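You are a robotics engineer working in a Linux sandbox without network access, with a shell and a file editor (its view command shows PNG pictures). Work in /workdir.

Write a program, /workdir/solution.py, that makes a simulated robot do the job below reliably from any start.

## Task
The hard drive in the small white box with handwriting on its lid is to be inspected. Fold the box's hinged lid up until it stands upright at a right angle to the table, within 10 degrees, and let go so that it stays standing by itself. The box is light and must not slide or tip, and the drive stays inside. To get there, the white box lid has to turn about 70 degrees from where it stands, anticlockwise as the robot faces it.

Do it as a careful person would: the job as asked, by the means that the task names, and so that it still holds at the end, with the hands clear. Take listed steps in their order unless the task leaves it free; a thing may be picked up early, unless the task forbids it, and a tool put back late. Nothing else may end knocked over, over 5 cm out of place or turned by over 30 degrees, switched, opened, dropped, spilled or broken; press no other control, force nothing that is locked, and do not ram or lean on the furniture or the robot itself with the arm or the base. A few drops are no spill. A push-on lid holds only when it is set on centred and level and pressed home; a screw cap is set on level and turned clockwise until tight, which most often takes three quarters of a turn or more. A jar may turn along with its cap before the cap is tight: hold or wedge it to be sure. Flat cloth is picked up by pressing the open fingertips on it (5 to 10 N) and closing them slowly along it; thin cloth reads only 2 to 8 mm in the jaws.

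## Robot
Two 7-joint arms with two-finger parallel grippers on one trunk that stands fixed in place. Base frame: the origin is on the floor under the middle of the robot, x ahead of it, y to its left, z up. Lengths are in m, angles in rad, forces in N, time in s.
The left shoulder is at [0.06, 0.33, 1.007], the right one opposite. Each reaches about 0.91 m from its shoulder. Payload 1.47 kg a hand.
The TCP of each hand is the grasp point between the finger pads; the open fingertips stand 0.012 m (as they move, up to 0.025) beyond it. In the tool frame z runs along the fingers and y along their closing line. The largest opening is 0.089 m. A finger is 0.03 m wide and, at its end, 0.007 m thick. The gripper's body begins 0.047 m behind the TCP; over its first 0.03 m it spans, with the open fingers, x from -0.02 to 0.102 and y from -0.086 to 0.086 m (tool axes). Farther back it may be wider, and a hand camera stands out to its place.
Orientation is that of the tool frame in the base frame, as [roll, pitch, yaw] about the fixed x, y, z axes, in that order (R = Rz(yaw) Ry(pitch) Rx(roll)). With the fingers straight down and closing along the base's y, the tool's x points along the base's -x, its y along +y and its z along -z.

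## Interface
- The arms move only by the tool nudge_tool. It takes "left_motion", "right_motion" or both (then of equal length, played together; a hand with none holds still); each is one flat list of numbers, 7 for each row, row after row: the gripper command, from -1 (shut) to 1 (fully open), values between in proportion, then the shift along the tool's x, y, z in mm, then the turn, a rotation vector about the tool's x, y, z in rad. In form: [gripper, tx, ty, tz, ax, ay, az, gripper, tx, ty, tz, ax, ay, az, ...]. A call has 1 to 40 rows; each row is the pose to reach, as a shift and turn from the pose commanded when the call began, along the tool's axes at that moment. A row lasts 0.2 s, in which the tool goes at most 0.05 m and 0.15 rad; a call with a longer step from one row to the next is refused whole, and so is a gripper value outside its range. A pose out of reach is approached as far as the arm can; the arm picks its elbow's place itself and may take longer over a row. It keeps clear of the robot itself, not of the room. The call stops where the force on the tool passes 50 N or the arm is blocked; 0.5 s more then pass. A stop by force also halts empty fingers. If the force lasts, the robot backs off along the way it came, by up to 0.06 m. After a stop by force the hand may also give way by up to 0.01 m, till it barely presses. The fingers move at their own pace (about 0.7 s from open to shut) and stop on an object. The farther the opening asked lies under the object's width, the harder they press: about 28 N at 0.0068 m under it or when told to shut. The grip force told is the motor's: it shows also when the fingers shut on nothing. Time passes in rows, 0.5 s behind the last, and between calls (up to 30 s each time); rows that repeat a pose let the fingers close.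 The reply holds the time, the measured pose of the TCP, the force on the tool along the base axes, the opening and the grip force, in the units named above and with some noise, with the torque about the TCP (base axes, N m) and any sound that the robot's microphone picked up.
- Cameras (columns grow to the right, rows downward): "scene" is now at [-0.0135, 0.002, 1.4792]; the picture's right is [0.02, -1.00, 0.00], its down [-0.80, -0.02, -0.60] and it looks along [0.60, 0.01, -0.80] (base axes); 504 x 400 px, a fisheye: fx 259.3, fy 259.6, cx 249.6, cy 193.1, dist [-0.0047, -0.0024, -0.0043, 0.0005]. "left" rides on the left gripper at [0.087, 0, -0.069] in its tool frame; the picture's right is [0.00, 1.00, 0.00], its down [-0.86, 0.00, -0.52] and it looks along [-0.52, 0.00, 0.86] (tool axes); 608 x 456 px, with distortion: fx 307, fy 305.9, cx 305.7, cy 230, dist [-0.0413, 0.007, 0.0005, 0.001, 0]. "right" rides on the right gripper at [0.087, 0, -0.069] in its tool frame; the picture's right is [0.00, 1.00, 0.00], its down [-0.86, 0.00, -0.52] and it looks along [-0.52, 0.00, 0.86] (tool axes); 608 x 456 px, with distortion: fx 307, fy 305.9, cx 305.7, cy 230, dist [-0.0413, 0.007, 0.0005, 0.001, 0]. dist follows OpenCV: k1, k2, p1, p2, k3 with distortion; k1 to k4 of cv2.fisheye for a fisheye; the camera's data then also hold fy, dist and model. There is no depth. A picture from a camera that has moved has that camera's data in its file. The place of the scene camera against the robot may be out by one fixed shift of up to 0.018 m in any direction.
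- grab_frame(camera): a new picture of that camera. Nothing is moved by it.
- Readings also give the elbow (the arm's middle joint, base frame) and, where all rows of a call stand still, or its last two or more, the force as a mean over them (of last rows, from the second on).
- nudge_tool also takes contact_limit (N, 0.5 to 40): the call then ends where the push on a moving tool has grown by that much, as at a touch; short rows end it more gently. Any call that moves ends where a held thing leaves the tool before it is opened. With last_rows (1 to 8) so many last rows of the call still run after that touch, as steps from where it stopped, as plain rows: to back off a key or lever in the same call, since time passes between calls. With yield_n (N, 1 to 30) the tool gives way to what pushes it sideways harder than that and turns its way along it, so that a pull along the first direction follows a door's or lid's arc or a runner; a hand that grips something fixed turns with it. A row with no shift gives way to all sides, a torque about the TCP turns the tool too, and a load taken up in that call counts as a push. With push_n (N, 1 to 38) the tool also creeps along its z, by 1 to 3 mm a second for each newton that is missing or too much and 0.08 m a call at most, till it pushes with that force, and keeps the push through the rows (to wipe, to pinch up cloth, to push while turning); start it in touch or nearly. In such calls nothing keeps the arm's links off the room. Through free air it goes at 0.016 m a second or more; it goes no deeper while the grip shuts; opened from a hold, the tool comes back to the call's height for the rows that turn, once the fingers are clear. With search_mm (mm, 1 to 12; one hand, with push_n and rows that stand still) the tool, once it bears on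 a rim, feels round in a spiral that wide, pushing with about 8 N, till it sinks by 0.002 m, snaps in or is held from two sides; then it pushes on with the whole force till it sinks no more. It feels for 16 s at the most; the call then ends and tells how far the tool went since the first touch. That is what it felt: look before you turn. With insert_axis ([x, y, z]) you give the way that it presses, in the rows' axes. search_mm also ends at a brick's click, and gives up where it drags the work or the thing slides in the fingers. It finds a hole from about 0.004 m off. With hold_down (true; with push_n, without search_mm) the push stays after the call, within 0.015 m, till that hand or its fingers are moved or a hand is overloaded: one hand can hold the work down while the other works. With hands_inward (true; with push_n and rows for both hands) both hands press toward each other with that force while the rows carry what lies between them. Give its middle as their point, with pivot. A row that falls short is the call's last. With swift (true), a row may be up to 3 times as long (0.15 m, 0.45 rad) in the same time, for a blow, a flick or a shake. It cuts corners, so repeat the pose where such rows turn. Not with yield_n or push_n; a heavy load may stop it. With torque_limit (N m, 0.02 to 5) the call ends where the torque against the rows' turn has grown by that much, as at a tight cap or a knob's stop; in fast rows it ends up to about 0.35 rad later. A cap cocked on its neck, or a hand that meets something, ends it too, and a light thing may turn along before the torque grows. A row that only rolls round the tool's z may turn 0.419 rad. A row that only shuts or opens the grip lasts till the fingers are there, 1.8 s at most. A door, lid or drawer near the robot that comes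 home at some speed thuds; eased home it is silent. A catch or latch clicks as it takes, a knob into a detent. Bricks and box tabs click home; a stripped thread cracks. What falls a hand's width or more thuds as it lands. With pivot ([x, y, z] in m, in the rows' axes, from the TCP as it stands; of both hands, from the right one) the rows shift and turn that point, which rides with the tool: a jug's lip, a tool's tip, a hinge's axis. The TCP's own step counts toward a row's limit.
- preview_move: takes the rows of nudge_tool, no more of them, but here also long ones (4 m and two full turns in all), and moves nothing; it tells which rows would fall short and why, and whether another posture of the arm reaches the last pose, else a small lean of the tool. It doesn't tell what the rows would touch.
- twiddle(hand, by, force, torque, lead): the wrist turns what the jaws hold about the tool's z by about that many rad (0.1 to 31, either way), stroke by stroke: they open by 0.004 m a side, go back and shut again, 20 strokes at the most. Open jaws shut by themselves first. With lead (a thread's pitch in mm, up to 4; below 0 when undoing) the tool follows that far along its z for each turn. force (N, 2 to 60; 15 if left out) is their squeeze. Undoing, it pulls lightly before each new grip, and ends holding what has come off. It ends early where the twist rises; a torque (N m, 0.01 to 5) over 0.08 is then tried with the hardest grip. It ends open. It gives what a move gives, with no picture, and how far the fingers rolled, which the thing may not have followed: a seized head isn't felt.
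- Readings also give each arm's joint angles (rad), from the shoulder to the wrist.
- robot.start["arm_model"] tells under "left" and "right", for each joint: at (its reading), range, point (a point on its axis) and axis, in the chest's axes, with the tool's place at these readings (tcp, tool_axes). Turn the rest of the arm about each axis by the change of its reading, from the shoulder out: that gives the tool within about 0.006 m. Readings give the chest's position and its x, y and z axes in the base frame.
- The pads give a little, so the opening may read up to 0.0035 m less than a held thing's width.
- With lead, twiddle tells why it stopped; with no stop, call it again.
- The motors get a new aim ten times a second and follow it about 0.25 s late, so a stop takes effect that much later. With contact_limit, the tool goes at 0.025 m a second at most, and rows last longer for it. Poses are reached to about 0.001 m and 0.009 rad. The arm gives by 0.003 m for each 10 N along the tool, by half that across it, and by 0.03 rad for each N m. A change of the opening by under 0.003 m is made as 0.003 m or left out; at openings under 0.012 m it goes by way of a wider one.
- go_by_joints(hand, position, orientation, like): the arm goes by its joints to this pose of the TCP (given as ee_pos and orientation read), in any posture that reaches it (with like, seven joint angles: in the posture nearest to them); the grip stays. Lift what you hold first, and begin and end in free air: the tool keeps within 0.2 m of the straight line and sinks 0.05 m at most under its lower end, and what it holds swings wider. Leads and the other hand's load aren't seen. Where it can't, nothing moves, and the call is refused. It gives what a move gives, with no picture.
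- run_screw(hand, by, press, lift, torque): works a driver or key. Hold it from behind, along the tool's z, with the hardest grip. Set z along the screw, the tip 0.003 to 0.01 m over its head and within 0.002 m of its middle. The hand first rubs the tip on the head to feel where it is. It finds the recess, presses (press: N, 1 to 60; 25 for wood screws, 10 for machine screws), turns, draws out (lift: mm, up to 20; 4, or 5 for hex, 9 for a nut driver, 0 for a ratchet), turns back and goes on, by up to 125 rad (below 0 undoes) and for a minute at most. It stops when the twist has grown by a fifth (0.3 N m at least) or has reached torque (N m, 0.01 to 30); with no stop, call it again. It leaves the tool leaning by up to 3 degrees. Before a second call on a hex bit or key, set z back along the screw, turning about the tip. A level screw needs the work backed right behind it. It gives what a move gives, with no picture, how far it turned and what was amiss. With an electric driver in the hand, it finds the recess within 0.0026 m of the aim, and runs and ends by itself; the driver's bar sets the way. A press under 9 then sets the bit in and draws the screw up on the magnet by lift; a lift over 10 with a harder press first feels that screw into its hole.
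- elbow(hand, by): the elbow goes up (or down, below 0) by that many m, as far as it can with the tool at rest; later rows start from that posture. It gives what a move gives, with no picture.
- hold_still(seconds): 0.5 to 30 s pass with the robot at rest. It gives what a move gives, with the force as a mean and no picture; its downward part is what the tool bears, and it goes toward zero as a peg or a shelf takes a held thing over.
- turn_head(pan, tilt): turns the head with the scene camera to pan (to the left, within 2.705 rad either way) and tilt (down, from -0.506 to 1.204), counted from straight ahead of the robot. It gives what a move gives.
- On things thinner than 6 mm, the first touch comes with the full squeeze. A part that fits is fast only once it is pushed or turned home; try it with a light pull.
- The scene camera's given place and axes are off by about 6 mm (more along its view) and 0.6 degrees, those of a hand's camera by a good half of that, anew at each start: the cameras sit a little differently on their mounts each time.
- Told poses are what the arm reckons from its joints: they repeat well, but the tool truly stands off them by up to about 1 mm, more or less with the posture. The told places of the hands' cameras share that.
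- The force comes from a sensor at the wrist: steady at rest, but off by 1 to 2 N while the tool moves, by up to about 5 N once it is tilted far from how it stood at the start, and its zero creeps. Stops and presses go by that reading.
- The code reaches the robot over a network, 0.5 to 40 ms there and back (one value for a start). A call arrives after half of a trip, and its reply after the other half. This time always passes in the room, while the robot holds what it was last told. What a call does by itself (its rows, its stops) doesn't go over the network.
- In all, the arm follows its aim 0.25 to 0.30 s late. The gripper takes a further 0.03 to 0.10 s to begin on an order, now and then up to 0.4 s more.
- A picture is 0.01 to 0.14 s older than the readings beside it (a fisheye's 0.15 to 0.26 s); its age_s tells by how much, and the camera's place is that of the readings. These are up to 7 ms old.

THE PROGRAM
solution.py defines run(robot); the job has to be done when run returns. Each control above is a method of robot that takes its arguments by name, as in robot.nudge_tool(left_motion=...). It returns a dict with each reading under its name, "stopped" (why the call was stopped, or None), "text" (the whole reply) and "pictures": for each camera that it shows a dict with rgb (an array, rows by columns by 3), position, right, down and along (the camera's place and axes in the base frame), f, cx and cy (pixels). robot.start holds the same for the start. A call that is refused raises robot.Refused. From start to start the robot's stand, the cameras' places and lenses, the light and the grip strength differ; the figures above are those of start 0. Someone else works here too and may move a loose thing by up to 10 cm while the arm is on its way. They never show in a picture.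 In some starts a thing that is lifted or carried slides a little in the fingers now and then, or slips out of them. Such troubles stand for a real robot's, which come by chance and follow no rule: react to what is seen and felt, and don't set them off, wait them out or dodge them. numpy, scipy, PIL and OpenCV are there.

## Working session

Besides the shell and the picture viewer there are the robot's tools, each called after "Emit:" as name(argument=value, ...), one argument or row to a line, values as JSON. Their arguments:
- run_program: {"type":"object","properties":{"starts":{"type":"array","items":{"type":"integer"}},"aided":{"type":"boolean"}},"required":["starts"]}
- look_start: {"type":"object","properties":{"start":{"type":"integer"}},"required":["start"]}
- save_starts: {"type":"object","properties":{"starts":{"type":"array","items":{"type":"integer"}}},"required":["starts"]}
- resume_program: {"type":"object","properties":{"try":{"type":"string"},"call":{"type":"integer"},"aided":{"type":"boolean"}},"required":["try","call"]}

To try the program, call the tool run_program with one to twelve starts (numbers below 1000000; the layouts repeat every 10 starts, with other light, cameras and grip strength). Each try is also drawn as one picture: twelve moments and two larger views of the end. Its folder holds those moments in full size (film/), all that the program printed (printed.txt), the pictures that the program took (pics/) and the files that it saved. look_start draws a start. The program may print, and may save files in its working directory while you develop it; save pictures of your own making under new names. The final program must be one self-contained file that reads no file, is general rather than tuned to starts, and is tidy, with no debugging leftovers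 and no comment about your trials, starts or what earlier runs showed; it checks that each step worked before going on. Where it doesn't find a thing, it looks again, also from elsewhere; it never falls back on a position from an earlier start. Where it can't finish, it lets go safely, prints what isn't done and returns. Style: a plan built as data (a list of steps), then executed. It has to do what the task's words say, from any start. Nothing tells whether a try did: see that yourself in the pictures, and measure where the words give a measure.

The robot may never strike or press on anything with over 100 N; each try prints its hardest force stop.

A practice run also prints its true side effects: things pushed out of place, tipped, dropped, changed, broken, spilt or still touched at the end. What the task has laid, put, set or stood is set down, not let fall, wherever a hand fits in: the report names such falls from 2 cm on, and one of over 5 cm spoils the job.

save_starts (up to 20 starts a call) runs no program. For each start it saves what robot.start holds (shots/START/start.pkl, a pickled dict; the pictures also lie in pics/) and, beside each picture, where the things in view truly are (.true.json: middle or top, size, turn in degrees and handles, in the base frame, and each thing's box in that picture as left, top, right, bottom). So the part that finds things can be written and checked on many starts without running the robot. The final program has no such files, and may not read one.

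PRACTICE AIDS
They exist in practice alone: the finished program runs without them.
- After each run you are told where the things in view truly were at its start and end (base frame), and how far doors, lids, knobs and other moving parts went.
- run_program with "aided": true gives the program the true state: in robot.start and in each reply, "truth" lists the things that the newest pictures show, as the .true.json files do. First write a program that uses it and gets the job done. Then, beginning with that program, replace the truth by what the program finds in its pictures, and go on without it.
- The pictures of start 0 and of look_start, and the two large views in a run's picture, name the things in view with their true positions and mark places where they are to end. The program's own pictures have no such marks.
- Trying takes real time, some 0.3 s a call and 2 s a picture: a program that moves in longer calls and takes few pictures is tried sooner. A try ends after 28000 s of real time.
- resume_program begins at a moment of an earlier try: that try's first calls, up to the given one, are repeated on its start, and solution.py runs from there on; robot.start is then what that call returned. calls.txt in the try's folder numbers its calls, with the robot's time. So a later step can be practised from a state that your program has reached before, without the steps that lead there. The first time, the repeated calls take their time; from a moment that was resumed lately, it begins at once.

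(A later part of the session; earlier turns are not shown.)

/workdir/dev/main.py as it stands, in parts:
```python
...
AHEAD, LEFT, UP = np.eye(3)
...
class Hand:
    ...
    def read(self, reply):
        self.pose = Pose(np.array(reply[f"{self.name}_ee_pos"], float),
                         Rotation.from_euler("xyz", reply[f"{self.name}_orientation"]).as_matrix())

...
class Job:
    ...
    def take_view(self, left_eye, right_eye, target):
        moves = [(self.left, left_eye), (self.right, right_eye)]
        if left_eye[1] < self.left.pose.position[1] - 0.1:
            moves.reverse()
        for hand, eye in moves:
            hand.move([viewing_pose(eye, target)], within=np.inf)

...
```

```bash
cd /workdir/dev && sed -n '1,70p;205,235p;275,345p;405,610p' main.py; awk 'length>120{print FILENAME": "FNR": "length}' main.py; python3 -m pyflakes main.py 2>&1 | head
```

```text
"""Fold the hinged lid of the white mailing box upright.

The hand cameras find the handwriting on the lid and fit an edge model of the box to it. One open
finger then slips under the free corner of the lid and carries it round the hinge while the other
hand watches. The lid is never pinched, so the light box feels only the friction of its own hinge.

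A box state is the array [x, y, z, yaw, lid angle], with x, y, z the middle of the hinge. In the
box's axes x runs along the hinge away from the robot, y to the left and z up; the body of the box
lies to the right of the hinge. Lengths are in m and angles in rad.
"""
import itertools
from functools import cached_property
from typing import Callable, NamedTuple

import cv2
import numpy as np
from scipy import ndimage
from scipy.spatial.transform import Rotation

YAW, ANGLE = 3, 4
AHEAD, LEFT, UP = np.eye(3)

# The box.
LENGTH, WIDTH, HEIGHT, CARD = 0.205, 0.135, 0.075, 0.003
WRITING = np.array([0.011, -0.066, 0.0])     # middle of the handwriting, in the lid's axes
AJAR, UPRIGHT = np.radians(20), np.radians(90)
GOOD_ENOUGH = np.radians(4)                  # nearer to upright than this, the lid is left alone
ALLOWED = np.radians(10)

# The hand, in tool axes.
FINGER_CORNER = np.array([0.015, 0.0445, 0.012])   # inner corner of an open fingertip, camera side
CAMERA_PLACE = np.array([0.087, 0.0, -0.069])
CAMERA_AXES = Rotation.from_euler("zy", [90, -31], degrees=True).as_matrix()   # right, down, along
MOUNT_ERROR = np.array([0.003, 0.003, 0.003, 0.005, 0.005, 0.005])
HAND_BLOCKS = (
    ((-0.018, 0.041, -0.035), (0.018, 0.060, 0.016)),
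    ((-0.018, -0.060, -0.035), (0.018, -0.041, 0.016)),
    ((-0.025, -0.090, -0.080), (0.025, 0.090, -0.035)),
    ((-0.045, -0.050, -0.300), (0.045, 0.050, -0.060)),
)

# Seeing.
EDGE_CONTRAST = 3.0      # grey levels a pixel at which an edge counts half
GLARE = 240              # grey level from which an edge may be washed out
DIRECTIONS = 12
MIN_SUPPORT = 0.64       # share of the model's outline that has to lie on edges in the pictures
SURE_SUPPORT = 0.82      # from this share on, no better fit is looked for
SAME_PLACE = 0.012
LID_ANGLES = np.radians([0, 20, 45, 70, 95, 120])   # tried when the lid is not where it is expected
# Where to look from: (left eye, right eye, the point that both look at).
SURVEYS = (
    ((0.36, 0.27, 1.17), (0.34, -0.12, 1.17), (0.76, 0.0, 0.80)),
    ((0.34, 0.16, 1.25), (0.34, -0.20, 1.25), (0.70, 0.0, 0.80)),
    ((0.34, 0.40, 1.20), (0.36, 0.00, 1.20), (0.72, 0.25, 0.80)),
    ((0.36, 0.05, 1.20), (0.32, -0.32, 1.20), (0.72, -0.25, 0.80)),
)
WATCH_FROM = np.array([-0.28, 0.22, 0.29])   # the watching camera, in the box's axes
WATCH_AT = np.array([0.03, -0.05, 0.02])

# Pushing.
PUSH_RADIUS = 0.108      # of the fingertip about the hinge
PUSH_INSET = 0.030       # of the fingertip from the lid's near edge
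SLANT = np.radians(50)   # between the finger and the hinge
LEAD = np.radians(9)     # the finger comes in this far behind the lid
NARROWEST, WIDEST = np.radians(12), np.radians(170)
HOVER_BACK, HOVER_UP, STANDOFF = 0.12, 0.10, 0.08
TOUCH = 3.0              # N
MAX_ROUNDS = 6


    def shows(self, points, box, mount):
        """Tells for each point whether it is in the picture, with no hand or part of the box before it."""
        eye = self.eye + self.axes @ mount[:3]
        blocks = [(LID, Pose(box[:3], lid_axes(box)))]
        blocks += itertools.product(WALLS, [Pose(box[:3], body_axes(box))])
        blocks += itertools.product(HAND_BLOCKS, self.hand_poses)
        hidden = np.any([hidden_by(block, pose, eye, points) for block, pose in blocks], axis=0)
        return self.holds(self.project(points, mount)) & ~hidden

    def outline(self, box, mount):
        """The edges of the model that show as outlines in this picture."""
        points = EDGES.placed(box)
        to_eye = self.eye + self.axes @ mount[:3] - points
        first, second = ((to_eye * EDGES.turned(EDGES.faces[:, i], box)).sum(axis=1) for i in range(2))
        return EDGES.pick((first * second < 0) & self.shows(points, box, mount))

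    def trace(self, edges, box, mount):
        """Pixels of the edge points and the directions of the edges there."""
        points = edges.placed(box)
        pixels = self.project(points, mount)
        further = self.project(points + 0.002 * edges.turned(edges.tangent, box), mount)
        return pixels, unit(further - pixels + 1e-9)

    def match(self, pixels, tangents, steps, reach):
        """Looks for an edge about reach steps to either side of each pixel: (offsets in steps, strengths)."""
        across = np.arange(-2.5 * reach - 1.5, 2.5 * reach + 1.6, 0.5)
        grid = (pixels[:, None, None] + across[:, None, None] * steps[:, None, None]
                + np.arange(-3, 4)[:, None] * tangents[:, None, None])
        strips = cv2.remap(self.image, grid.reshape(len(pixels), -1, 2).astype(np.float32), None,
                           cv2.INTER_LINEAR, borderMode=cv2.BORDER_REPLICATE)
        strips = strips.reshape(*grid.shape[:3], 3)
    @cached_property
    def ink(self):
        """Marks thin blue-green strokes on plain white paper."""
        window = np.ones((11, 11))
        plain = cv2.erode(self.ground[..., 0], window) > 0.8 * cv2.dilate(self.ground[..., 0], window)
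        red, green, blue = np.moveaxis(self.image / self.ground, -1, 0)
        return self.paper & plain & (np.minimum(green, blue) - red > 0.08) & (green > 0.45)

    def writings(self, count=3):
        """Pixels at the middles of the densest patches of ink."""
        density = cv2.GaussianBlur(self.ink.astype(np.float32), (0, 0), 12)
        rows, columns = np.nonzero((density == ndimage.maximum_filter(density, 41)) & (density > 0.01))
        return [(columns[i], rows[i]) for i in np.argsort(-density[rows, columns])[:count]]

    def shows_written_lid(self, box, mount):
        """Tells whether there is white paper with ink on it where the lid's outer face should be."""
        points = box[:3] + LID_FACE @ lid_axes(box).T
        columns, rows = np.rint(self.project(points[self.shows(points, box, mount)], mount)).astype(int).T
        return (len(rows) > len(points) / 2 and self.paper[rows, columns].mean() > 0.85
                and self.ink[rows, columns].mean() > 0.01)


# ------------------------------------------------------------------ fitting the model

class Fit(NamedTuple):
    box: np.ndarray
    mounts: np.ndarray
    support: float


def support(on_edge, in_glare, on_lid):
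    """The share of the outline that lies on edges: of the whole box or of its lid, whichever is less."""
    weights = np.where(in_glare & ~on_edge, 0.25, 1.0)
    return min(on_edge.sum() / weights.sum(), on_edge[on_lid].sum() / max(weights[on_lid].sum(), 30))


def refine(views, box, mounts):
    """Draws the model's outlines onto the edges in the pictures, letting the cameras shift a little."""
    state = np.concatenate([box, np.ravel(mounts)])
    prior = np.concatenate([np.zeros(5), np.tile(MOUNT_ERROR ** -2, len(views))])
    for reach in (8, 8, 5, 5, 3, 3, 2, 2, 1.5, 1.5):
        matrix, pull, tally = np.diag(prior + 100.0), -prior * state, []
        for index, view in enumerate(views):
            own = np.r_[0:5, 5 + 6 * index:11 + 6 * index]
            values = state[own]
            edges = view.outline(values[:5], values[5:])
            if len(edges.point) < 30:
                return Fit(box, mounts, 0.0)
            pixels, tangents = view.trace(edges, values[:5], values[5:])
            normals = tangents[:, ::-1] * [1, -1]
            nearness = np.maximum(1, 0.2 / np.linalg.norm(edges.placed(values[:5]) - view.eye, axis=1))[:, None]
            offsets, strengths = view.match(pixels, tangents, normals * nearness, reach)
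            moved = np.array([view.project(edges.placed(v[:5]), v[5:]) for v in values + 1e-5 * np.eye(11)])
            slopes = ((moved - pixels) * normals / nearness).sum(axis=2).T / 1e-5
            weights = strengths / (reach ** 2 + 2 * offsets ** 2)
            matrix[np.ix_(own, own)] += slopes.T @ (weights[:, None] * slopes)
            pull[own] += slopes.T @ (weights * offsets)
            tally.append([(strengths > 0.2) & (np.abs(offsets) < 1.5), view.glares(pixels), edges.on_lid])
        state = state + np.linalg.solve(matrix, pull)
    plausible = np.sqrt(np.sum(prior * state ** 2)) < 8
    return Fit(state[:5], state[5:].reshape(-1, 6), plausible * support(*np.hstack(tally)))


def best_outlined(views, boxes):
    """The box state whose lid lies best on edges in the pictures."""
    scores = np.zeros(len(boxes))
    for view in views:
        pixels, tangents = view.trace(LID_OUTLINE, boxes, np.zeros(6))
        ways = np.rint(np.arctan2(tangents[..., 1], tangents[..., 0]) * DIRECTIONS / np.pi).astype(int)
        spots = np.clip(np.rint(pixels).astype(int), 0, view.size - 1)
        hits = view.edge_maps[ways % DIRECTIONS, spots[..., 1], spots[..., 0]]
    on_lid = [PUSH_INSET - LENGTH / 2, -PUSH_RADIUS, -side * CARD / 2]
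    contact = box[:3] + lid_axes(np.append(box[:ANGLE], angle)) @ on_lid
    return Pose(contact - axes @ (FINGER_CORNER * [1, -side, 1]), axes)


class Hand:
    """One arm, moved through poses in the base frame with its fingers open."""

    def __init__(self, robot, name):
        self.robot, self.name = robot, name
        self.read(robot.start)

    def read(self, reply):
        self.pose = Pose(np.array(reply[f"{self.name}_ee_pos"], float),
                         Rotation.from_euler("xyz", reply[f"{self.name}_orientation"]).as_matrix())

    def move(self, poses, stride=0.03, within=0.006, touch=None):
        """Goes through the poses in straight lines and checks that it got to the last."""
        path = [self.pose]
        for goal in poses:
            start = path[-1]
            shift, twist = goal.position - start.position, turn_between(start.axes, goal.axes)
            count = int(max(np.linalg.norm(shift) / stride, np.linalg.norm(twist) / 0.1)) + 1
            path += [Pose(start.position + share * shift, start.axes @ turn(share * twist))
                     for share in np.arange(1, count + 1) / count]
        path = path[1:] + path[-1:] * 2
        options = {"contact_limit": touch} if touch else {}
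        for first in range(0, len(path), 40):
            origin = self.pose
            rows = [[1.0, *(1000 * (pose.position - origin.position) @ origin.axes),
                     *turn_between(origin.axes, pose.axes)] for pose in path[first:first + 40]]
            reply = self.robot.nudge_tool(**{f"{self.name}_motion": np.ravel(rows).tolist()}, **options)
            self.read(reply)
            if reply["stopped"]:
                raise Setback(f"the {self.name} hand was stopped ({reply['stopped']})")
        off = np.linalg.norm(path[-1].position - self.pose.position)
        if max(off, 0.1 * np.linalg.norm(turn_between(self.pose.axes, path[-1].axes))) > within:
            raise Setback(f"the {self.name} hand fell short of its pose")


# ------------------------------------------------------------------ the job

class Job:
    """What is known of the box, and the steps that act on it."""

    def __init__(self, robot):
        self.robot = robot
        self.left, self.right = Hand(robot, "left"), Hand(robot, "right")
        self.fit = None          # the latest sighting of the box
        self.angle = AJAR        # where the lid is taken to stand
        self.side = 1            # see pushing_pose
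        self.trim = {1: 0.0, -1: 0.0}   # for each side, how far the lid lagged behind the finger
        self.reached_in = 0.0    # how far the finger has to draw back to be clear of the box
        self.before_push = None  # the box as it stood before a push that is yet to be checked

    @property
    def pusher(self):
        return self.right if self.side > 0 else self.left

    @property
    def watcher(self):
        return self.left if self.side > 0 else self.right

    def lid_is_off(self):
        return abs(self.angle - UPRIGHT) > GOOD_ENOUGH

    def is_reaching_in(self):
        return self.reached_in > 0

    def has_pushed(self):
        return self.before_push is not None

    def sight(self, other_angles=()):
        """Looks with both hand cameras; tells whether the box was seen."""
        hands = (self.left, self.right)
        views = [View(self.robot.grab_frame(camera=hand.name)["pictures"][hand.name], [h.pose for h in hands])
                 for hand in hands]
        known = self.fit and self.fit._replace(box=np.append(self.fit.box[:ANGLE], self.angle))
        fit = locate(views, known, (self.angle, *other_angles))
        if fit is not None:
            self.fit, self.angle = fit, fit.box[ANGLE]
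        return fit is not None

    def look_again(self):
        """Sights the box anew and returns how far it has moved since it was last seen."""
        before = self.fit.box
        if not self.sight():
            raise Setback("the box is no longer to be seen")
        return shift_between(before, self.fit.box)

    def confirm_unmoved(self, limit):
        moved = self.look_again()
        if moved > limit:
            raise Setback(f"the box has moved by {1000 * moved:.0f} mm")

    def entry_angle(self):
        """Where the finger comes in: behind the lid, and no nearer to the rim than to the lid."""
        return self.angle - self.side * min(LEAD, 0.45 * self.angle)

    def entry(self):
        return pushing_pose(self.fit.box, self.entry_angle(), self.side)

    def take_view(self, left_eye, right_eye, target):
        moves = [(self.left, left_eye), (self.right, right_eye)]
        if left_eye[1] < self.left.pose.position[1] - 0.1:
            moves.reverse()
        for hand, eye in moves:
            hand.move([viewing_pose(eye, target)], within=np.inf)

    def find_box(self):
        self.before_push = None
        for survey in SURVEYS:
            self.take_view(*survey)
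            if self.sight([angle for angle in LID_ANGLES if abs(angle - self.angle) > ALLOWED / 2]):
                return
        raise Setback("the box is not to be seen")

    def post_hands(self):
        if self.angle < NARROWEST:
            raise Setback("the gap under the lid is too narrow for a finger")
        self.side = 1 if self.angle < UPRIGHT else -1
        box, mirror = self.fit.box, np.array([1, self.side, 1])
        eye, target = (box[:3] + place * mirror for place in (WATCH_FROM, WATCH_AT))
        self.watcher.move([viewing_pose(eye, target)], within=np.inf)
        self.pusher.move([self.entry().drawn_back(HOVER_BACK, HOVER_UP)], within=0.03)
        self.confirm_unmoved(2 * SAME_PLACE)

    def line_up(self):
        self.reached_in = HOVER_BACK - STANDOFF
        self.pusher.move([self.entry().drawn_back(STANDOFF)], stride=0.005, touch=2 * TOUCH)
        self.confirm_unmoved(SAME_PLACE)

    def slip_finger_in(self):
        self.reached_in = HOVER_BACK
        self.pusher.move([self.entry().drawn_back(STANDOFF), self.entry()], stride=0.005, touch=TOUCH)
        self.confirm_unmoved(SAME_PLACE)

    def swing_lid(self):
        self.before_push = self.fit.box
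        angles = np.linspace(self.entry_angle(), UPRIGHT + self.trim[self.side], 30)
        self.pusher.move([pushing_pose(self.fit.box, angle, self.side) for angle in angles], touch=TOUCH)
        self.angle = UPRIGHT

    def let_go(self):
        clear = self.pusher.pose.drawn_back(self.reached_in)
        self.pusher.move([clear, clear.drawn_back(0.0, 0.04)], stride=0.015, within=0.03)
        self.reached_in = 0.0

    def check_lid(self):
        self.look_again()
        moved = shift_between(self.before_push, self.fit.box)
        if moved > 2 * SAME_PLACE:
            print(f"The box moved by {1000 * moved:.0f} mm while its lid was turned.")
        elif abs(UPRIGHT - self.angle) < 2 * ALLOWED:
            self.trim[self.side] = np.clip(self.trim[self.side] + UPRIGHT - self.angle, -ALLOWED, ALLOWED)
        self.confirm_upright(GOOD_ENOUGH)

    def confirm_upright(self, tolerance):
        if abs(self.angle - UPRIGHT) > tolerance:
            raise Setback(f"the lid stands at {np.degrees(self.angle):.0f} degrees")

    def stand_clear(self):
        self.find_box()
        self.confirm_upright(1.5 * GOOD_ENOUGH)


class Step(NamedTuple):
    name: str
    action: Callable[[Job], None]
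    needed: Callable[[Job], bool] = lambda job: True


LET_GO = Step("draw the finger clear of the box", Job.let_go, Job.is_reaching_in)
PLAN = [
    Step("find the box", Job.find_box),
    Step("post one hand to watch and one above the lid's corner", Job.post_hands, Job.lid_is_off),
    Step("line the finger up with the gap", Job.line_up, Job.lid_is_off),
    Step("slip the finger behind the lid", Job.slip_finger_in, Job.lid_is_off),
    Step("swing the lid upright", Job.swing_lid, Job.lid_is_off),
    LET_GO,
    Step("measure the lid's angle", Job.check_lid, Job.has_pushed),
    Step("stand clear and see that the lid stays", Job.stand_clear),
]


def attempt(job, steps):
    """Carries out the steps up to the first that fails; returns those that are left."""
    for index, step in enumerate(steps):
        try:
            if step.needed(job):
                step.action(job)
        except (Setback, job.robot.Refused) as trouble:
            print(f"Could not {step.name}: {trouble}.")
            return steps[index:]
    return []


def run(robot):
    job = Job(robot)
    for _ in range(MAX_ROUNDS):
        undone = attempt(job, PLAN)
        if not undone:
            print(f"Done: the lid stands by itself at {np.degrees(job.angle):.1f} degrees.")
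            return
        if attempt(job, [LET_GO]):
            break
python3.13: No module named pyflakes
```

```bash
cd /workdir/dev && python3 - <<'EOF'
s=open('main.py').read()
def rep(old,new):
    global s
    assert s.count(old)==1,(s.count(old),old)
    s=s.replace(old,new)
rep("AHEAD, LEFT, UP = np.eye(3)\n","AHEAD, UP = np.array([1.0, 0.0, 0.0]), np.array([0.0, 0.0, 1.0])\n")
rep("MOUNT_ERROR = np.array([0.003, 0.003, 0.003, 0.005, 0.005, 0.005])\nHAND_BLOCKS = (\n",
    "MOUNT_ERROR = np.array([0.003, 0.003, 0.003, 0.005, 0.005, 0.005])   # the camera's shift and turn\n"
    "# What may hide the box in a picture: fingers, gripper body and wrist, by their opposite corners.\nHAND_BLOCKS = (\n")
rep("DIRECTIONS = 12\n","DIRECTIONS = 12          # of edges, told apart in the coarse search\n")
rep("SAME_PLACE = 0.012\n","SAME_PLACE = 0.012       # sightings that differ by more mean that the box has moved\n")
rep("TOUCH = 3.0              # N\n","TOUCH = 3.0              # N; a push that grows by this much ends a move at the box\n")
rep('''    def take_view(self, left_eye, right_eye, target):
''','''    def take_view(self, left_eye, right_eye, target):
        """Aims both cameras as nearly as the arms can; the hand that makes room goes first."""
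''')
open('main.py','w').write(s)
EOF
grep -n "LEFT\b" main.py; cp main.py ../solution.py && cd .. && python3 -c "import solution; print(len(solution.PLAN))" && rm -rf __pycache__ && grep -n "open(\|pickle\|truth" solution.py; md5sum solution.py dev/main.py
```

```text
8
6fb290cd3e9a6495fca480b8811ef38f  solution.py
6fb290cd3e9a6495fca480b8811ef38f  dev/main.py
```

Emit:
run_program(
  starts=[117,131,146,103,147,139,159,152],
)

```text
start 117: the program ran to its end; ended at 37 s after 22 calls; force stops 0; side effects: none; picture: runs/017_start117/film.png
truly, at the start (base frame, m): white box lid middle [0.735, -0.046, 0.855], turned to 20.0 degrees (shut 0.0, open 170.0)
truly, at the end (base frame, m): white box lid middle [0.733, 0.016, 0.898], turned to 88.8 degrees (shut 0.0, open 170.0); curtain ring middle [0.69, 0.125, 0.76], turned -90.0 degrees
truly, parts that move: white box lid turns from 0 (shut) to 170 (open) degrees: 20 at the start, 20 to 88.8 on the way, 88.8 at the end; tackle box lid latch turns from 0 (shut) to 90 (open) degrees: 0 at the start, 0 to 0 on the way, 0 at the end; tackle box front door turns from 0 (shut) to 92 (open) degrees: 0 at the start, 0 to 0 on the way, 0 at the end
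Done: the lid stands by itself at 87.8 degrees.

start 131: the program ran to its end; ended at 38 s after 22 calls; force stops 0; side effects: none; picture: runs/017_start131/film.png
truly, at the start (base frame, m): white box lid middle [0.735, -0.046, 0.855], turned to 20.0 degrees (shut 0.0, open 170.0)
truly, at the end (base frame, m): white box lid middle [0.733, 0.018, 0.898], turned to 90.1 degrees (shut 0.0, open 170.0); curtain ring middle [0.69, 0.125, 0.76], turned -90.0 degrees
truly, parts that move: white box lid turns from 0 (shut) to 170 (open) degrees: 20 at the start, 20 to 90.1 on the way, 90.1 at the end; tackle box lid latch turns from 0 (shut) to 90 (open) degrees: 0 at the start, 0 to 0 on the way, 0 at the end; tackle box front door turns from 0 (shut) to 92 (open) degrees: 0 at the start, 0 to 0 on the way, 0 at the end
Done: the lid stands by itself at 88.6 degrees.

start 146: the program ran to its end; ended at 36 s after 22 calls; force stops 0; side effects: none; picture: runs/017_start146/film.png
truly, at the start (base frame, m): white box lid middle [0.685, 0.054, 0.855], turned to 20.0 degrees (shut 0.0, open 170.0); catalog middle [0.585, -0.19, 0.757], turned -96.0 degrees
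truly, at the end (base frame, m): white box lid middle [0.683, 0.117, 0.898], turned to 89.3 degrees (shut 0.0, open 170.0); catalog middle [0.585, -0.19, 0.757], turned -96.0 degrees; curtain ring middle [0.64, 0.225, 0.76], turned -90.0 degrees; curtain ring middle [0.64, 0.178, 0.76], turned -90.0 degrees; curtain ring middle [0.69, 0.225, 0.76], turned -90.0 degrees; curtain ring middle [0.69, 0.178, 0.76], turned -90.0 degrees
truly, parts that move: white box lid turns from 0 (shut) to 170 (open) degrees: 20 at the start, 20 to 89.3 on the way, 89.3 at the end; tackle box lid latch turns from 0 (shut) to 90 (open) degrees: 0 at the start, 0 to 0 on the way, 0 at the end; tackle box front door turns from 0 (shut) to 92 (open) degrees: 0 at the start, 0 to 0 on the way, 0 at the end
Done: the lid stands by itself at 91.0 degrees.

start 103: the program ran to its end; ended at 36 s after 22 calls; force stops 0; side effects: none; picture: runs/017_start103/film.png
truly, at the start (base frame, m): white box lid middle [0.685, 0.054, 0.855], turned to 20.0 degrees (shut 0.0, open 170.0)
truly, at the end (base frame, m): white box lid middle [0.683, 0.118, 0.898], turned to 90.6 degrees (shut 0.0, open 170.0); catalog middle [0.585, -0.19, 0.757], turned -96.0 degrees; curtain ring middle [0.64, 0.225, 0.76], turned -90.0 degrees; curtain ring middle [0.64, 0.178, 0.76], turned -90.0 degrees; curtain ring middle [0.69, 0.225, 0.76], turned -90.0 degrees; curtain ring middle [0.69, 0.178, 0.76], turned -90.0 degrees
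truly, parts that move: white box lid turns from 0 (shut) to 170 (open) degrees: 20 at the start, 20 to 90.6 on the way, 90.6 at the end; tackle box lid latch turns from 0 (shut) to 90 (open) degrees: 0 at the start, 0 to 0 on the way, 0 at the end; tackle box front door turns from 0 (shut) to 92 (open) degrees: 0 at the start, 0 to 0 on the way, 0 at the end
Done: the lid stands by itself at 91.6 degrees.

start 147: the program ran to its end; ended at 36 s after 22 calls; force stops 0; side effects: none; picture: runs/017_start147/film.png
truly, at the start (base frame, m): white box lid middle [0.735, -0.046, 0.855], turned to 20.0 degrees (shut 0.0, open 170.0)
truly, at the end (base frame, m): white box lid middle [0.733, 0.018, 0.898], turned to 90.4 degrees (shut 0.0, open 170.0); curtain ring middle [0.69, 0.125, 0.76], turned -90.0 degrees
truly, parts that move: white box lid turns from 0 (shut) to 170 (open) degrees: 20 at the start, 20 to 90.4 on the way, 90.4 at the end; tackle box lid latch turns from 0 (shut) to 90 (open) degrees: 0 at the start, 0 to 0 on the way, 0 at the end; tackle box front door turns from 0 (shut) to 92 (open) degrees: 0 at the start, 0 to 0 on the way, 0 at the end
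Done: the lid stands by itself at 90.6 degrees.

start 139: the program ran to its end; ended at 37 s after 22 calls; force stops 0; side effects: none; picture: runs/017_start139/film.png
truly, at the start (base frame, m): white box lid middle [0.685, 0.054, 0.855], turned to 20.0 degrees (shut 0.0, open 170.0)
truly, at the end (base frame, m): white box lid middle [0.683, 0.119, 0.898], turned to 91.3 degrees (shut 0.0, open 170.0); catalog middle [0.585, -0.19, 0.757], turned -96.0 degrees; curtain ring middle [0.64, 0.225, 0.76], turned -90.0 degrees; curtain ring middle [0.64, 0.178, 0.76], turned -90.0 degrees; curtain ring middle [0.69, 0.225, 0.76], turned -90.0 degrees; curtain ring middle [0.69, 0.178, 0.76], turned -90.0 degrees
truly, parts that move: white box lid turns from 0 (shut) to 170 (open) degrees: 20 at the start, 20 to 91.3 on the way, 91.3 at the end; tackle box lid latch turns from 0 (shut) to 90 (open) degrees: 0 at the start, 0 to 0 on the way, 0 at the end; tackle box front door turns from 0 (shut) to 92 (open) degrees: 0 at the start, 0 to 0 on the way, 0 at the end
Done: the lid stands by itself at 92.0 degrees.

start 159: the program ran to its end; ended at 36 s after 22 calls; force stops 0; side effects: none; picture: runs/017_start159/film.png
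truly, at the start (base frame, m): white box lid middle [0.685, 0.054, 0.855], turned to 20.0 degrees (shut 0.0, open 170.0)
truly, at the end (base frame, m): white box lid middle [0.683, 0.117, 0.898], turned to 89.4 degrees (shut 0.0, open 170.0); catalog middle [0.585, -0.19, 0.757], turned -96.0 degrees; curtain ring middle [0.64, 0.225, 0.76], turned -90.0 degrees; curtain ring middle [0.64, 0.178, 0.76], turned -90.0 degrees; curtain ring middle [0.69, 0.225, 0.76], turned -90.0 degrees; curtain ring middle [0.69, 0.178, 0.76], turned -90.0 degrees
truly, parts that move: white box lid turns from 0 (shut) to 170 (open) degrees: 20 at the start, 20 to 89.4 on the way, 89.4 at the end; tackle box lid latch turns from 0 (shut) to 90 (open) degrees: 0 at the start, 0 to 0 on the way, 0 at the end; tackle box front door turns from 0 (shut) to 92 (open) degrees: 0 at the start, 0 to 0 on the way, 0 at the end
Done: the lid stands by itself at 91.1 degrees.

start 152: the program ran to its end; ended at 37 s after 22 calls; force stops 0; side effects: none; picture: runs/017_start152/film.png
truly, at the start (base frame, m): white box lid middle [0.735, 0.004, 0.855], turned to 20.0 degrees (shut 0.0, open 170.0)
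truly, at the end (base frame, m): white box lid middle [0.733, 0.066, 0.898], turned to 89.0 degrees (shut 0.0, open 170.0); catalog middle [0.635, -0.24, 0.757], turned -96.0 degrees; curtain ring middle [0.69, 0.175, 0.76], turned -90.0 degrees; curtain ring middle [0.69, 0.128, 0.76], turned -90.0 degrees
truly, parts that move: white box lid turns from 0 (shut) to 170 (open) degrees: 20 at the start, 20 to 89 on the way, 89 at the end; tackle box lid latch turns from 0 (shut) to 90 (open) degrees: 0 at the start, 0 to 0 on the way, 0 at the end; tackle box front door turns from 0 (shut) to 92 (open) degrees: 0 at the start, 0 to 0 on the way, 0 at the end
Done: the lid stands by itself at 88.8 degrees.
```

Emit:
run_program(
  starts=[5000,15001,25002,35003,45004,55005,65006,75007,85008,95009,314159,777772],
)

```text
start 5000: the program ran to its end; ended at 36 s after 22 calls; force stops 0; side effects: none; picture: runs/018_start5000/film.png
truly, at the start (base frame, m): white box lid middle [0.685, 0.054, 0.855], turned to 20.0 degrees (shut 0.0, open 170.0)
truly, at the end (base frame, m): white box lid middle [0.683, 0.116, 0.898], turned to 88.5 degrees (shut 0.0, open 170.0); catalog middle [0.585, -0.19, 0.757], turned -96.0 degrees; curtain ring middle [0.64, 0.225, 0.76], turned -90.0 degrees; curtain ring middle [0.64, 0.178, 0.76], turned -90.0 degrees; curtain ring middle [0.69, 0.225, 0.76], turned -90.0 degrees; curtain ring middle [0.69, 0.178, 0.76], turned -90.0 degrees
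truly, parts that move: white box lid turns from 0 (shut) to 170 (open) degrees: 20 at the start, 20 to 88.5 on the way, 88.5 at the end; tackle box lid latch turns from 0 (shut) to 90 (open) degrees: 0 at the start, 0 to 0 on the way, 0 at the end; tackle box front door turns from 0 (shut) to 92 (open) degrees: 0 at the start, 0 to 0 on the way, 0 at the end
Done: the lid stands by itself at 89.4 degrees.

start 15001: the program ran to its end; ended at 37 s after 22 calls; force stops 0; side effects: none; picture: runs/018_start15001/film.png
truly, at the start (base frame, m): white box lid middle [0.735, -0.046, 0.855], turned to 20.0 degrees (shut 0.0, open 170.0)
truly, at the end (base frame, m): white box lid middle [0.733, 0.017, 0.898], turned to 89.8 degrees (shut 0.0, open 170.0); curtain ring middle [0.69, 0.125, 0.76], turned -90.0 degrees
truly, parts that move: white box lid turns from 0 (shut) to 170 (open) degrees: 20 at the start, 20 to 89.8 on the way, 89.8 at the end; tackle box lid latch turns from 0 (shut) to 90 (open) degrees: 0 at the start, 0 to 0 on the way, 0 at the end; tackle box front door turns from 0 (shut) to 92 (open) degrees: 0 at the start, 0 to 0 on the way, 0 at the end
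Done: the lid stands by itself at 88.5 degrees.

start 25002: the program ran to its end; ended at 36 s after 22 calls; force stops 0; side effects: none; picture: runs/018_start25002/film.png
truly, at the start (base frame, m): white box lid middle [0.735, 0.004, 0.855], turned to 20.0 degrees (shut 0.0, open 170.0)
truly, at the end (base frame, m): white box lid middle [0.733, 0.066, 0.898], turned to 88.7 degrees (shut 0.0, open 170.0); curtain ring middle [0.69, 0.175, 0.76], turned -90.0 degrees; catalog middle [0.635, -0.24, 0.757], turned -96.0 degrees; curtain ring middle [0.69, 0.128, 0.76], turned -90.0 degrees
truly, parts that move: white box lid turns from 0 (shut) to 170 (open) degrees: 20 at the start, 20 to 88.7 on the way, 88.7 at the end; tackle box lid latch turns from 0 (shut) to 90 (open) degrees: 0 at the start, 0 to 0 on the way, 0 at the end; tackle box front door turns from 0 (shut) to 92 (open) degrees: 0 at the start, 0 to 0 on the way, 0 at the end
Done: the lid stands by itself at 87.6 degrees.

start 35003: the program ran to its end; ended at 36 s after 22 calls; force stops 0; side effects: none; picture: runs/018_start35003/film.png
truly, at the start (base frame, m): white box lid middle [0.685, 0.054, 0.855], turned to 20.0 degrees (shut 0.0, open 170.0)
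truly, at the end (base frame, m): white box lid middle [0.683, 0.117, 0.898], turned to 89.1 degrees (shut 0.0, open 170.0); catalog middle [0.585, -0.19, 0.757], turned -96.0 degrees; curtain ring middle [0.64, 0.225, 0.76], turned -90.0 degrees; curtain ring middle [0.64, 0.178, 0.76], turned -90.0 degrees; curtain ring middle [0.69, 0.225, 0.76], turned -90.0 degrees; curtain ring middle [0.69, 0.178, 0.76], turned -90.0 degrees
truly, parts that move: white box lid turns from 0 (shut) to 170 (open) degrees: 20 at the start, 20 to 89.1 on the way, 89.1 at the end; tackle box lid latch turns from 0 (shut) to 90 (open) degrees: 0 at the start, 0 to 0 on the way, 0 at the end; tackle box front door turns from 0 (shut) to 92 (open) degrees: 0 at the start, 0 to 0 on the way, 0 at the end
Done: the lid stands by itself at 90.7 degrees.

start 45004: the program ran to its end; ended at 36 s after 22 calls; force stops 0; side effects: none; picture: runs/018_start45004/film.png
truly, at the start (base frame, m): white box lid middle [0.735, -0.046, 0.855], turned to 20.0 degrees (shut 0.0, open 170.0)
truly, at the end (base frame, m): white box lid middle [0.733, 0.018, 0.898], turned to 90.2 degrees (shut 0.0, open 170.0); curtain ring middle [0.69, 0.125, 0.76], turned -90.0 degrees
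truly, parts that move: white box lid turns from 0 (shut) to 170 (open) degrees: 20 at the start, 20 to 90.2 on the way, 90.2 at the end; tackle box lid latch turns from 0 (shut) to 90 (open) degrees: 0 at the start, 0 to 0 on the way, 0 at the end; tackle box front door turns from 0 (shut) to 92 (open) degrees: 0 at the start, 0 to 0 on the way, 0 at the end
Done: the lid stands by itself at 89.0 degrees.

start 55005: the program ran to its end; ended at 37 s after 22 calls; force stops 0; side effects: none; picture: runs/018_start55005/film.png
truly, at the start (base frame, m): white box lid middle [0.735, 0.004, 0.855], turned to 20.0 degrees (shut 0.0, open 170.0)
truly, at the end (base frame, m): white box lid middle [0.733, 0.065, 0.898], turned to 87.9 degrees (shut 0.0, open 170.0); curtain ring middle [0.69, 0.175, 0.76], turned -90.0 degrees; catalog middle [0.635, -0.24, 0.757], turned -96.0 degrees; curtain ring middle [0.69, 0.128, 0.76], turned -90.0 degrees
truly, parts that move: white box lid turns from 0 (shut) to 170 (open) degrees: 20 at the start, 20 to 87.9 on the way, 87.9 at the end; tackle box lid latch turns from 0 (shut) to 90 (open) degrees: 0 at the start, 0 to 0 on the way, 0 at the end; tackle box front door turns from 0 (shut) to 92 (open) degrees: 0 at the start, 0 to 0 on the way, 0 at the end
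Done: the lid stands by itself at 87.6 degrees.

start 65006: the program ran to its end; ended at 36 s after 22 calls; force stops 0; side effects: none; picture: runs/018_start65006/film.png
truly, at the start (base frame, m): white box lid middle [0.685, 0.054, 0.855], turned to 20.0 degrees (shut 0.0, open 170.0)
truly, at the end (base frame, m): white box lid middle [0.683, 0.118, 0.898], turned to 90.6 degrees (shut 0.0, open 170.0); catalog middle [0.585, -0.19, 0.757], turned -96.0 degrees; curtain ring middle [0.64, 0.225, 0.76], turned -90.0 degrees; curtain ring middle [0.64, 0.178, 0.76], turned -90.0 degrees; curtain ring middle [0.69, 0.225, 0.76], turned -90.0 degrees; curtain ring middle [0.69, 0.178, 0.76], turned -90.0 degrees
truly, parts that move: white box lid turns from 0 (shut) to 170 (open) degrees: 20 at the start, 20 to 90.6 on the way, 90.6 at the end; tackle box lid latch turns from 0 (shut) to 90 (open) degrees: 0 at the start, 0 to 0 on the way, 0 at the end; tackle box front door turns from 0 (shut) to 92 (open) degrees: 0 at the start, 0 to 0 on the way, 0 at the end
Done: the lid stands by itself at 91.3 degrees.

start 75007: the program ran to its end; ended at 37 s after 22 calls; force stops 0; side effects: none; picture: runs/018_start75007/film.png
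truly, at the start (base frame, m): white box lid middle [0.735, -0.046, 0.855], turned to 20.0 degrees (shut 0.0, open 170.0)
truly, at the end (base frame, m): white box lid middle [0.733, 0.016, 0.898], turned to 88.5 degrees (shut 0.0, open 170.0); curtain ring middle [0.69, 0.125, 0.76], turned -90.0 degrees
truly, parts that move: white box lid turns from 0 (shut) to 170 (open) degrees: 20 at the start, 20 to 88.5 on the way, 88.5 at the end; tackle box lid latch turns from 0 (shut) to 90 (open) degrees: 0 at the start, 0 to 0 on the way, 0 at the end; tackle box front door turns from 0 (shut) to 92 (open) degrees: 0 at the start, 0 to 0 on the way, 0 at the end
Done: the lid stands by itself at 87.4 degrees.

start 85008: the program ran to its end; ended at 36 s after 22 calls; force stops 0; side effects: none; picture: runs/018_start85008/film.png
truly, at the start (base frame, m): white box lid middle [0.735, 0.004, 0.855], turned to 20.0 degrees (shut 0.0, open 170.0)
truly, at the end (base frame, m): white box lid middle [0.733, 0.067, 0.898], turned to 89.4 degrees (shut 0.0, open 170.0); curtain ring middle [0.69, 0.175, 0.76], turned -90.0 degrees; catalog middle [0.635, -0.24, 0.757], turned -96.0 degrees; curtain ring middle [0.69, 0.128, 0.76], turned -90.0 degrees
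truly, parts that move: white box lid turns from 0 (shut) to 170 (open) degrees: 20 at the start, 20 to 89.4 on the way, 89.4 at the end; tackle box lid latch turns from 0 (shut) to 90 (open) degrees: 0 at the start, 0 to 0 on the way, 0 at the end; tackle box front door turns from 0 (shut) to 92 (open) degrees: 0 at the start, 0 to 0 on the way, 0 at the end
Done: the lid stands by itself at 89.3 degrees.

start 95009: the program ran to its end; ended at 36 s after 22 calls; force stops 0; side effects: none; picture: runs/018_start95009/film.png
truly, at the start (base frame, m): white box lid middle [0.685, 0.054, 0.855], turned to 20.0 degrees (shut 0.0, open 170.0)
truly, at the end (base frame, m): white box lid middle [0.683, 0.12, 0.898], turned to 92.4 degrees (shut 0.0, open 170.0); catalog middle [0.585, -0.19, 0.757], turned -96.0 degrees; curtain ring middle [0.64, 0.225, 0.76], turned -90.0 degrees; curtain ring middle [0.64, 0.178, 0.76], turned -90.0 degrees; curtain ring middle [0.69, 0.225, 0.76], turned -90.0 degrees; curtain ring middle [0.69, 0.178, 0.76], turned -90.0 degrees
truly, parts that move: white box lid turns from 0 (shut) to 170 (open) degrees: 20 at the start, 20 to 92.4 on the way, 92.4 at the end; tackle box lid latch turns from 0 (shut) to 90 (open) degrees: 0 at the start, 0 to 0 on the way, 0 at the end; tackle box front door turns from 0 (shut) to 92 (open) degrees: 0 at the start, 0 to 0 on the way, 0 at the end
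Done: the lid stands by itself at 93.7 degrees.

start 314159: the program ran to its end; ended at 36 s after 22 calls; force stops 0; side effects: none; picture: runs/018_start314159/film.png
truly, at the start (base frame, m): white box lid middle [0.685, 0.054, 0.855], turned to 20.0 degrees (shut 0.0, open 170.0)
truly, at the end (base frame, m): white box lid middle [0.683, 0.116, 0.898], turned to 88.5 degrees (shut 0.0, open 170.0); catalog middle [0.585, -0.19, 0.757], turned -96.0 degrees; curtain ring middle [0.64, 0.225, 0.76], turned -90.0 degrees; curtain ring middle [0.64, 0.178, 0.76], turned -90.0 degrees; curtain ring middle [0.69, 0.225, 0.76], turned -90.0 degrees; curtain ring middle [0.69, 0.178, 0.76], turned -90.0 degrees
truly, parts that move: white box lid turns from 0 (shut) to 170 (open) degrees: 20 at the start, 20 to 88.5 on the way, 88.5 at the end; tackle box lid latch turns from 0 (shut) to 90 (open) degrees: 0 at the start, 0 to 0 on the way, 0 at the end; tackle box front door turns from 0 (shut) to 92 (open) degrees: 0 at the start, 0 to 0 on the way, 0 at the end
Done: the lid stands by itself at 89.6 degrees.

start 777772: the program ran to its end; ended at 36 s after 22 calls; force stops 0; side effects: none; picture: runs/018_start777772/film.png
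truly, at the start (base frame, m): white box lid middle [0.735, 0.004, 0.855], turned to 20.0 degrees (shut 0.0, open 170.0)
truly, at the end (base frame, m): white box lid middle [0.733, 0.067, 0.898], turned to 89.6 degrees (shut 0.0, open 170.0); catalog middle [0.635, -0.24, 0.757], turned -96.0 degrees; curtain ring middle [0.69, 0.175, 0.76], turned -90.0 degrees; curtain ring middle [0.69, 0.128, 0.76], turned -90.0 degrees
truly, parts that move: white box lid turns from 0 (shut) to 170 (open) degrees: 20 at the start, 20 to 89.6 on the way, 89.6 at the end; tackle box lid latch turns from 0 (shut) to 90 (open) degrees: 0 at the start, 0 to 0 on the way, 0 at the end; tackle box front door turns from 0 (shut) to 92 (open) degrees: 0 at the start, 0 to 0 on the way, 0 at the end
Done: the lid stands by itself at 89.7 degrees.
```

```bash
cd /workdir && python3 - <<'EOF'
import glob,cv2,numpy as np
ims=[]
for d in sorted(glob.glob('runs/017_*'))+sorted(glob.glob('runs/018_*')):
    f=sorted(glob.glob(d+'/pics/*right*.png'))[-1]
    im=cv2.imread(f)[70:350,190:500].copy()
    ims.append(cv2.putText(im,d.split('start')[1],(5,20),0,.7,(0,0,255),2))
cv2.imwrite('dev/v.png',np.vstack([np.hstack(ims[i:i+5]) for i in range(0,20,5)]))
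EOF
md5sum solution.py dev/main.py
```

```text
6fb290cd3e9a6495fca480b8811ef38f  solution.py
6fb290cd3e9a6495fca480b8811ef38f  dev/main.py
```

View /workdir/dev/v.png

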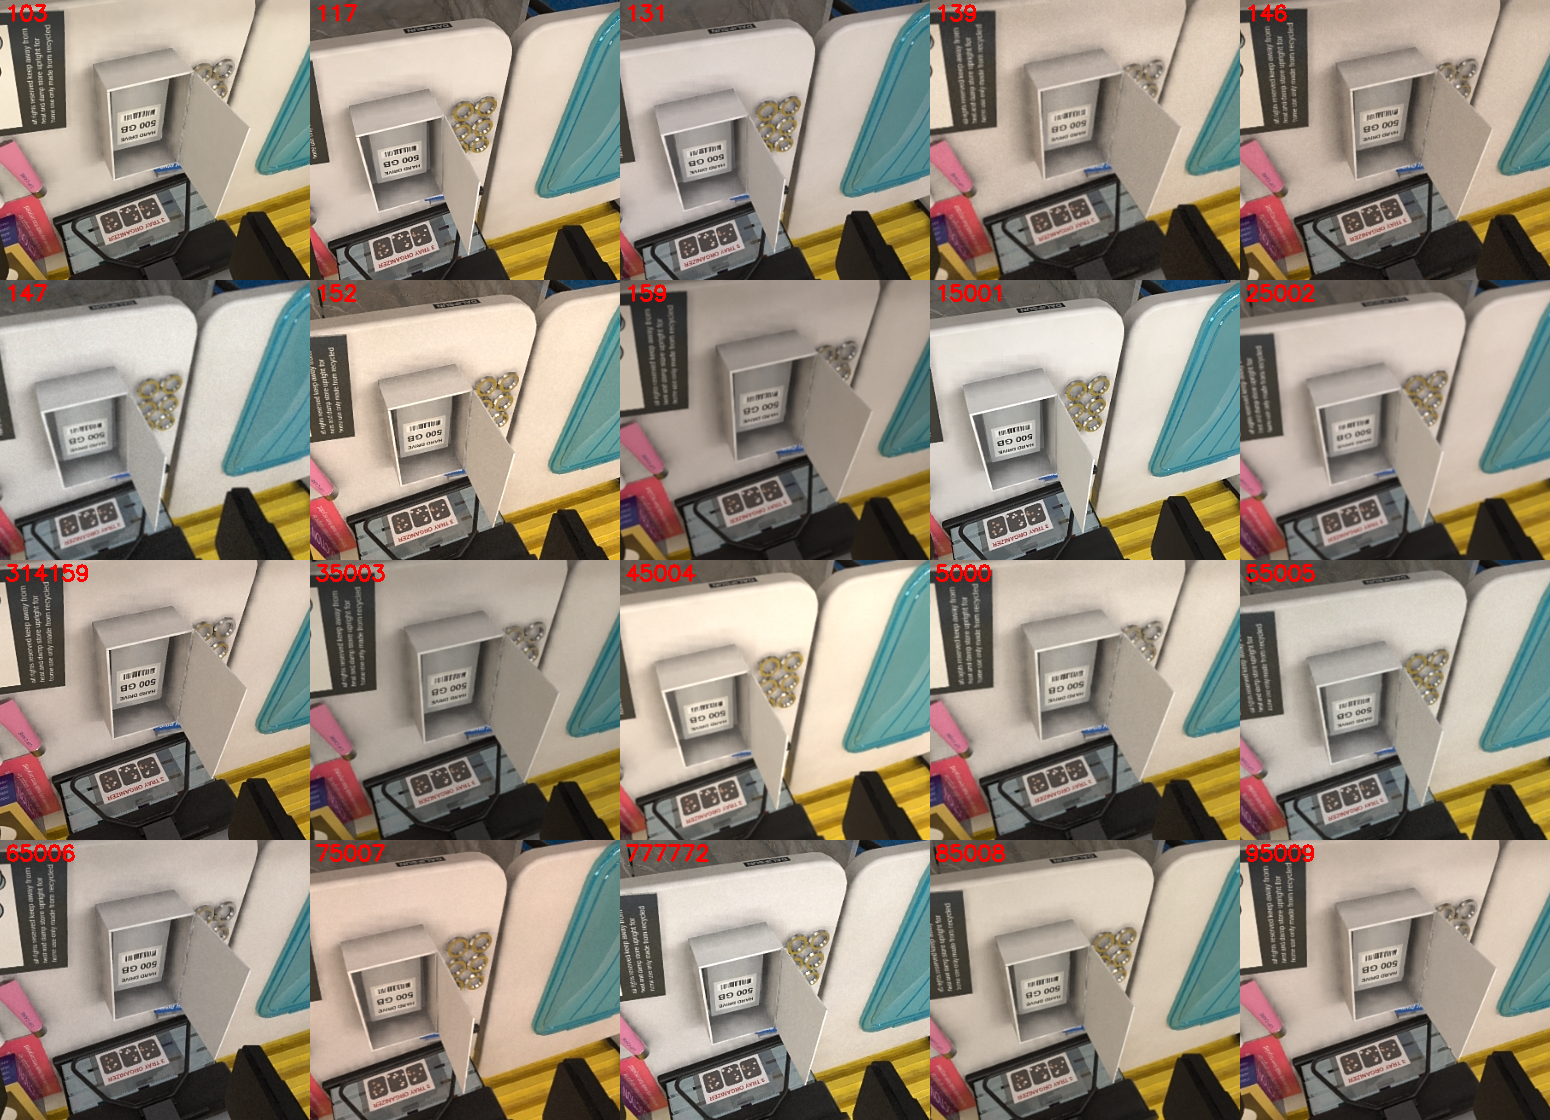

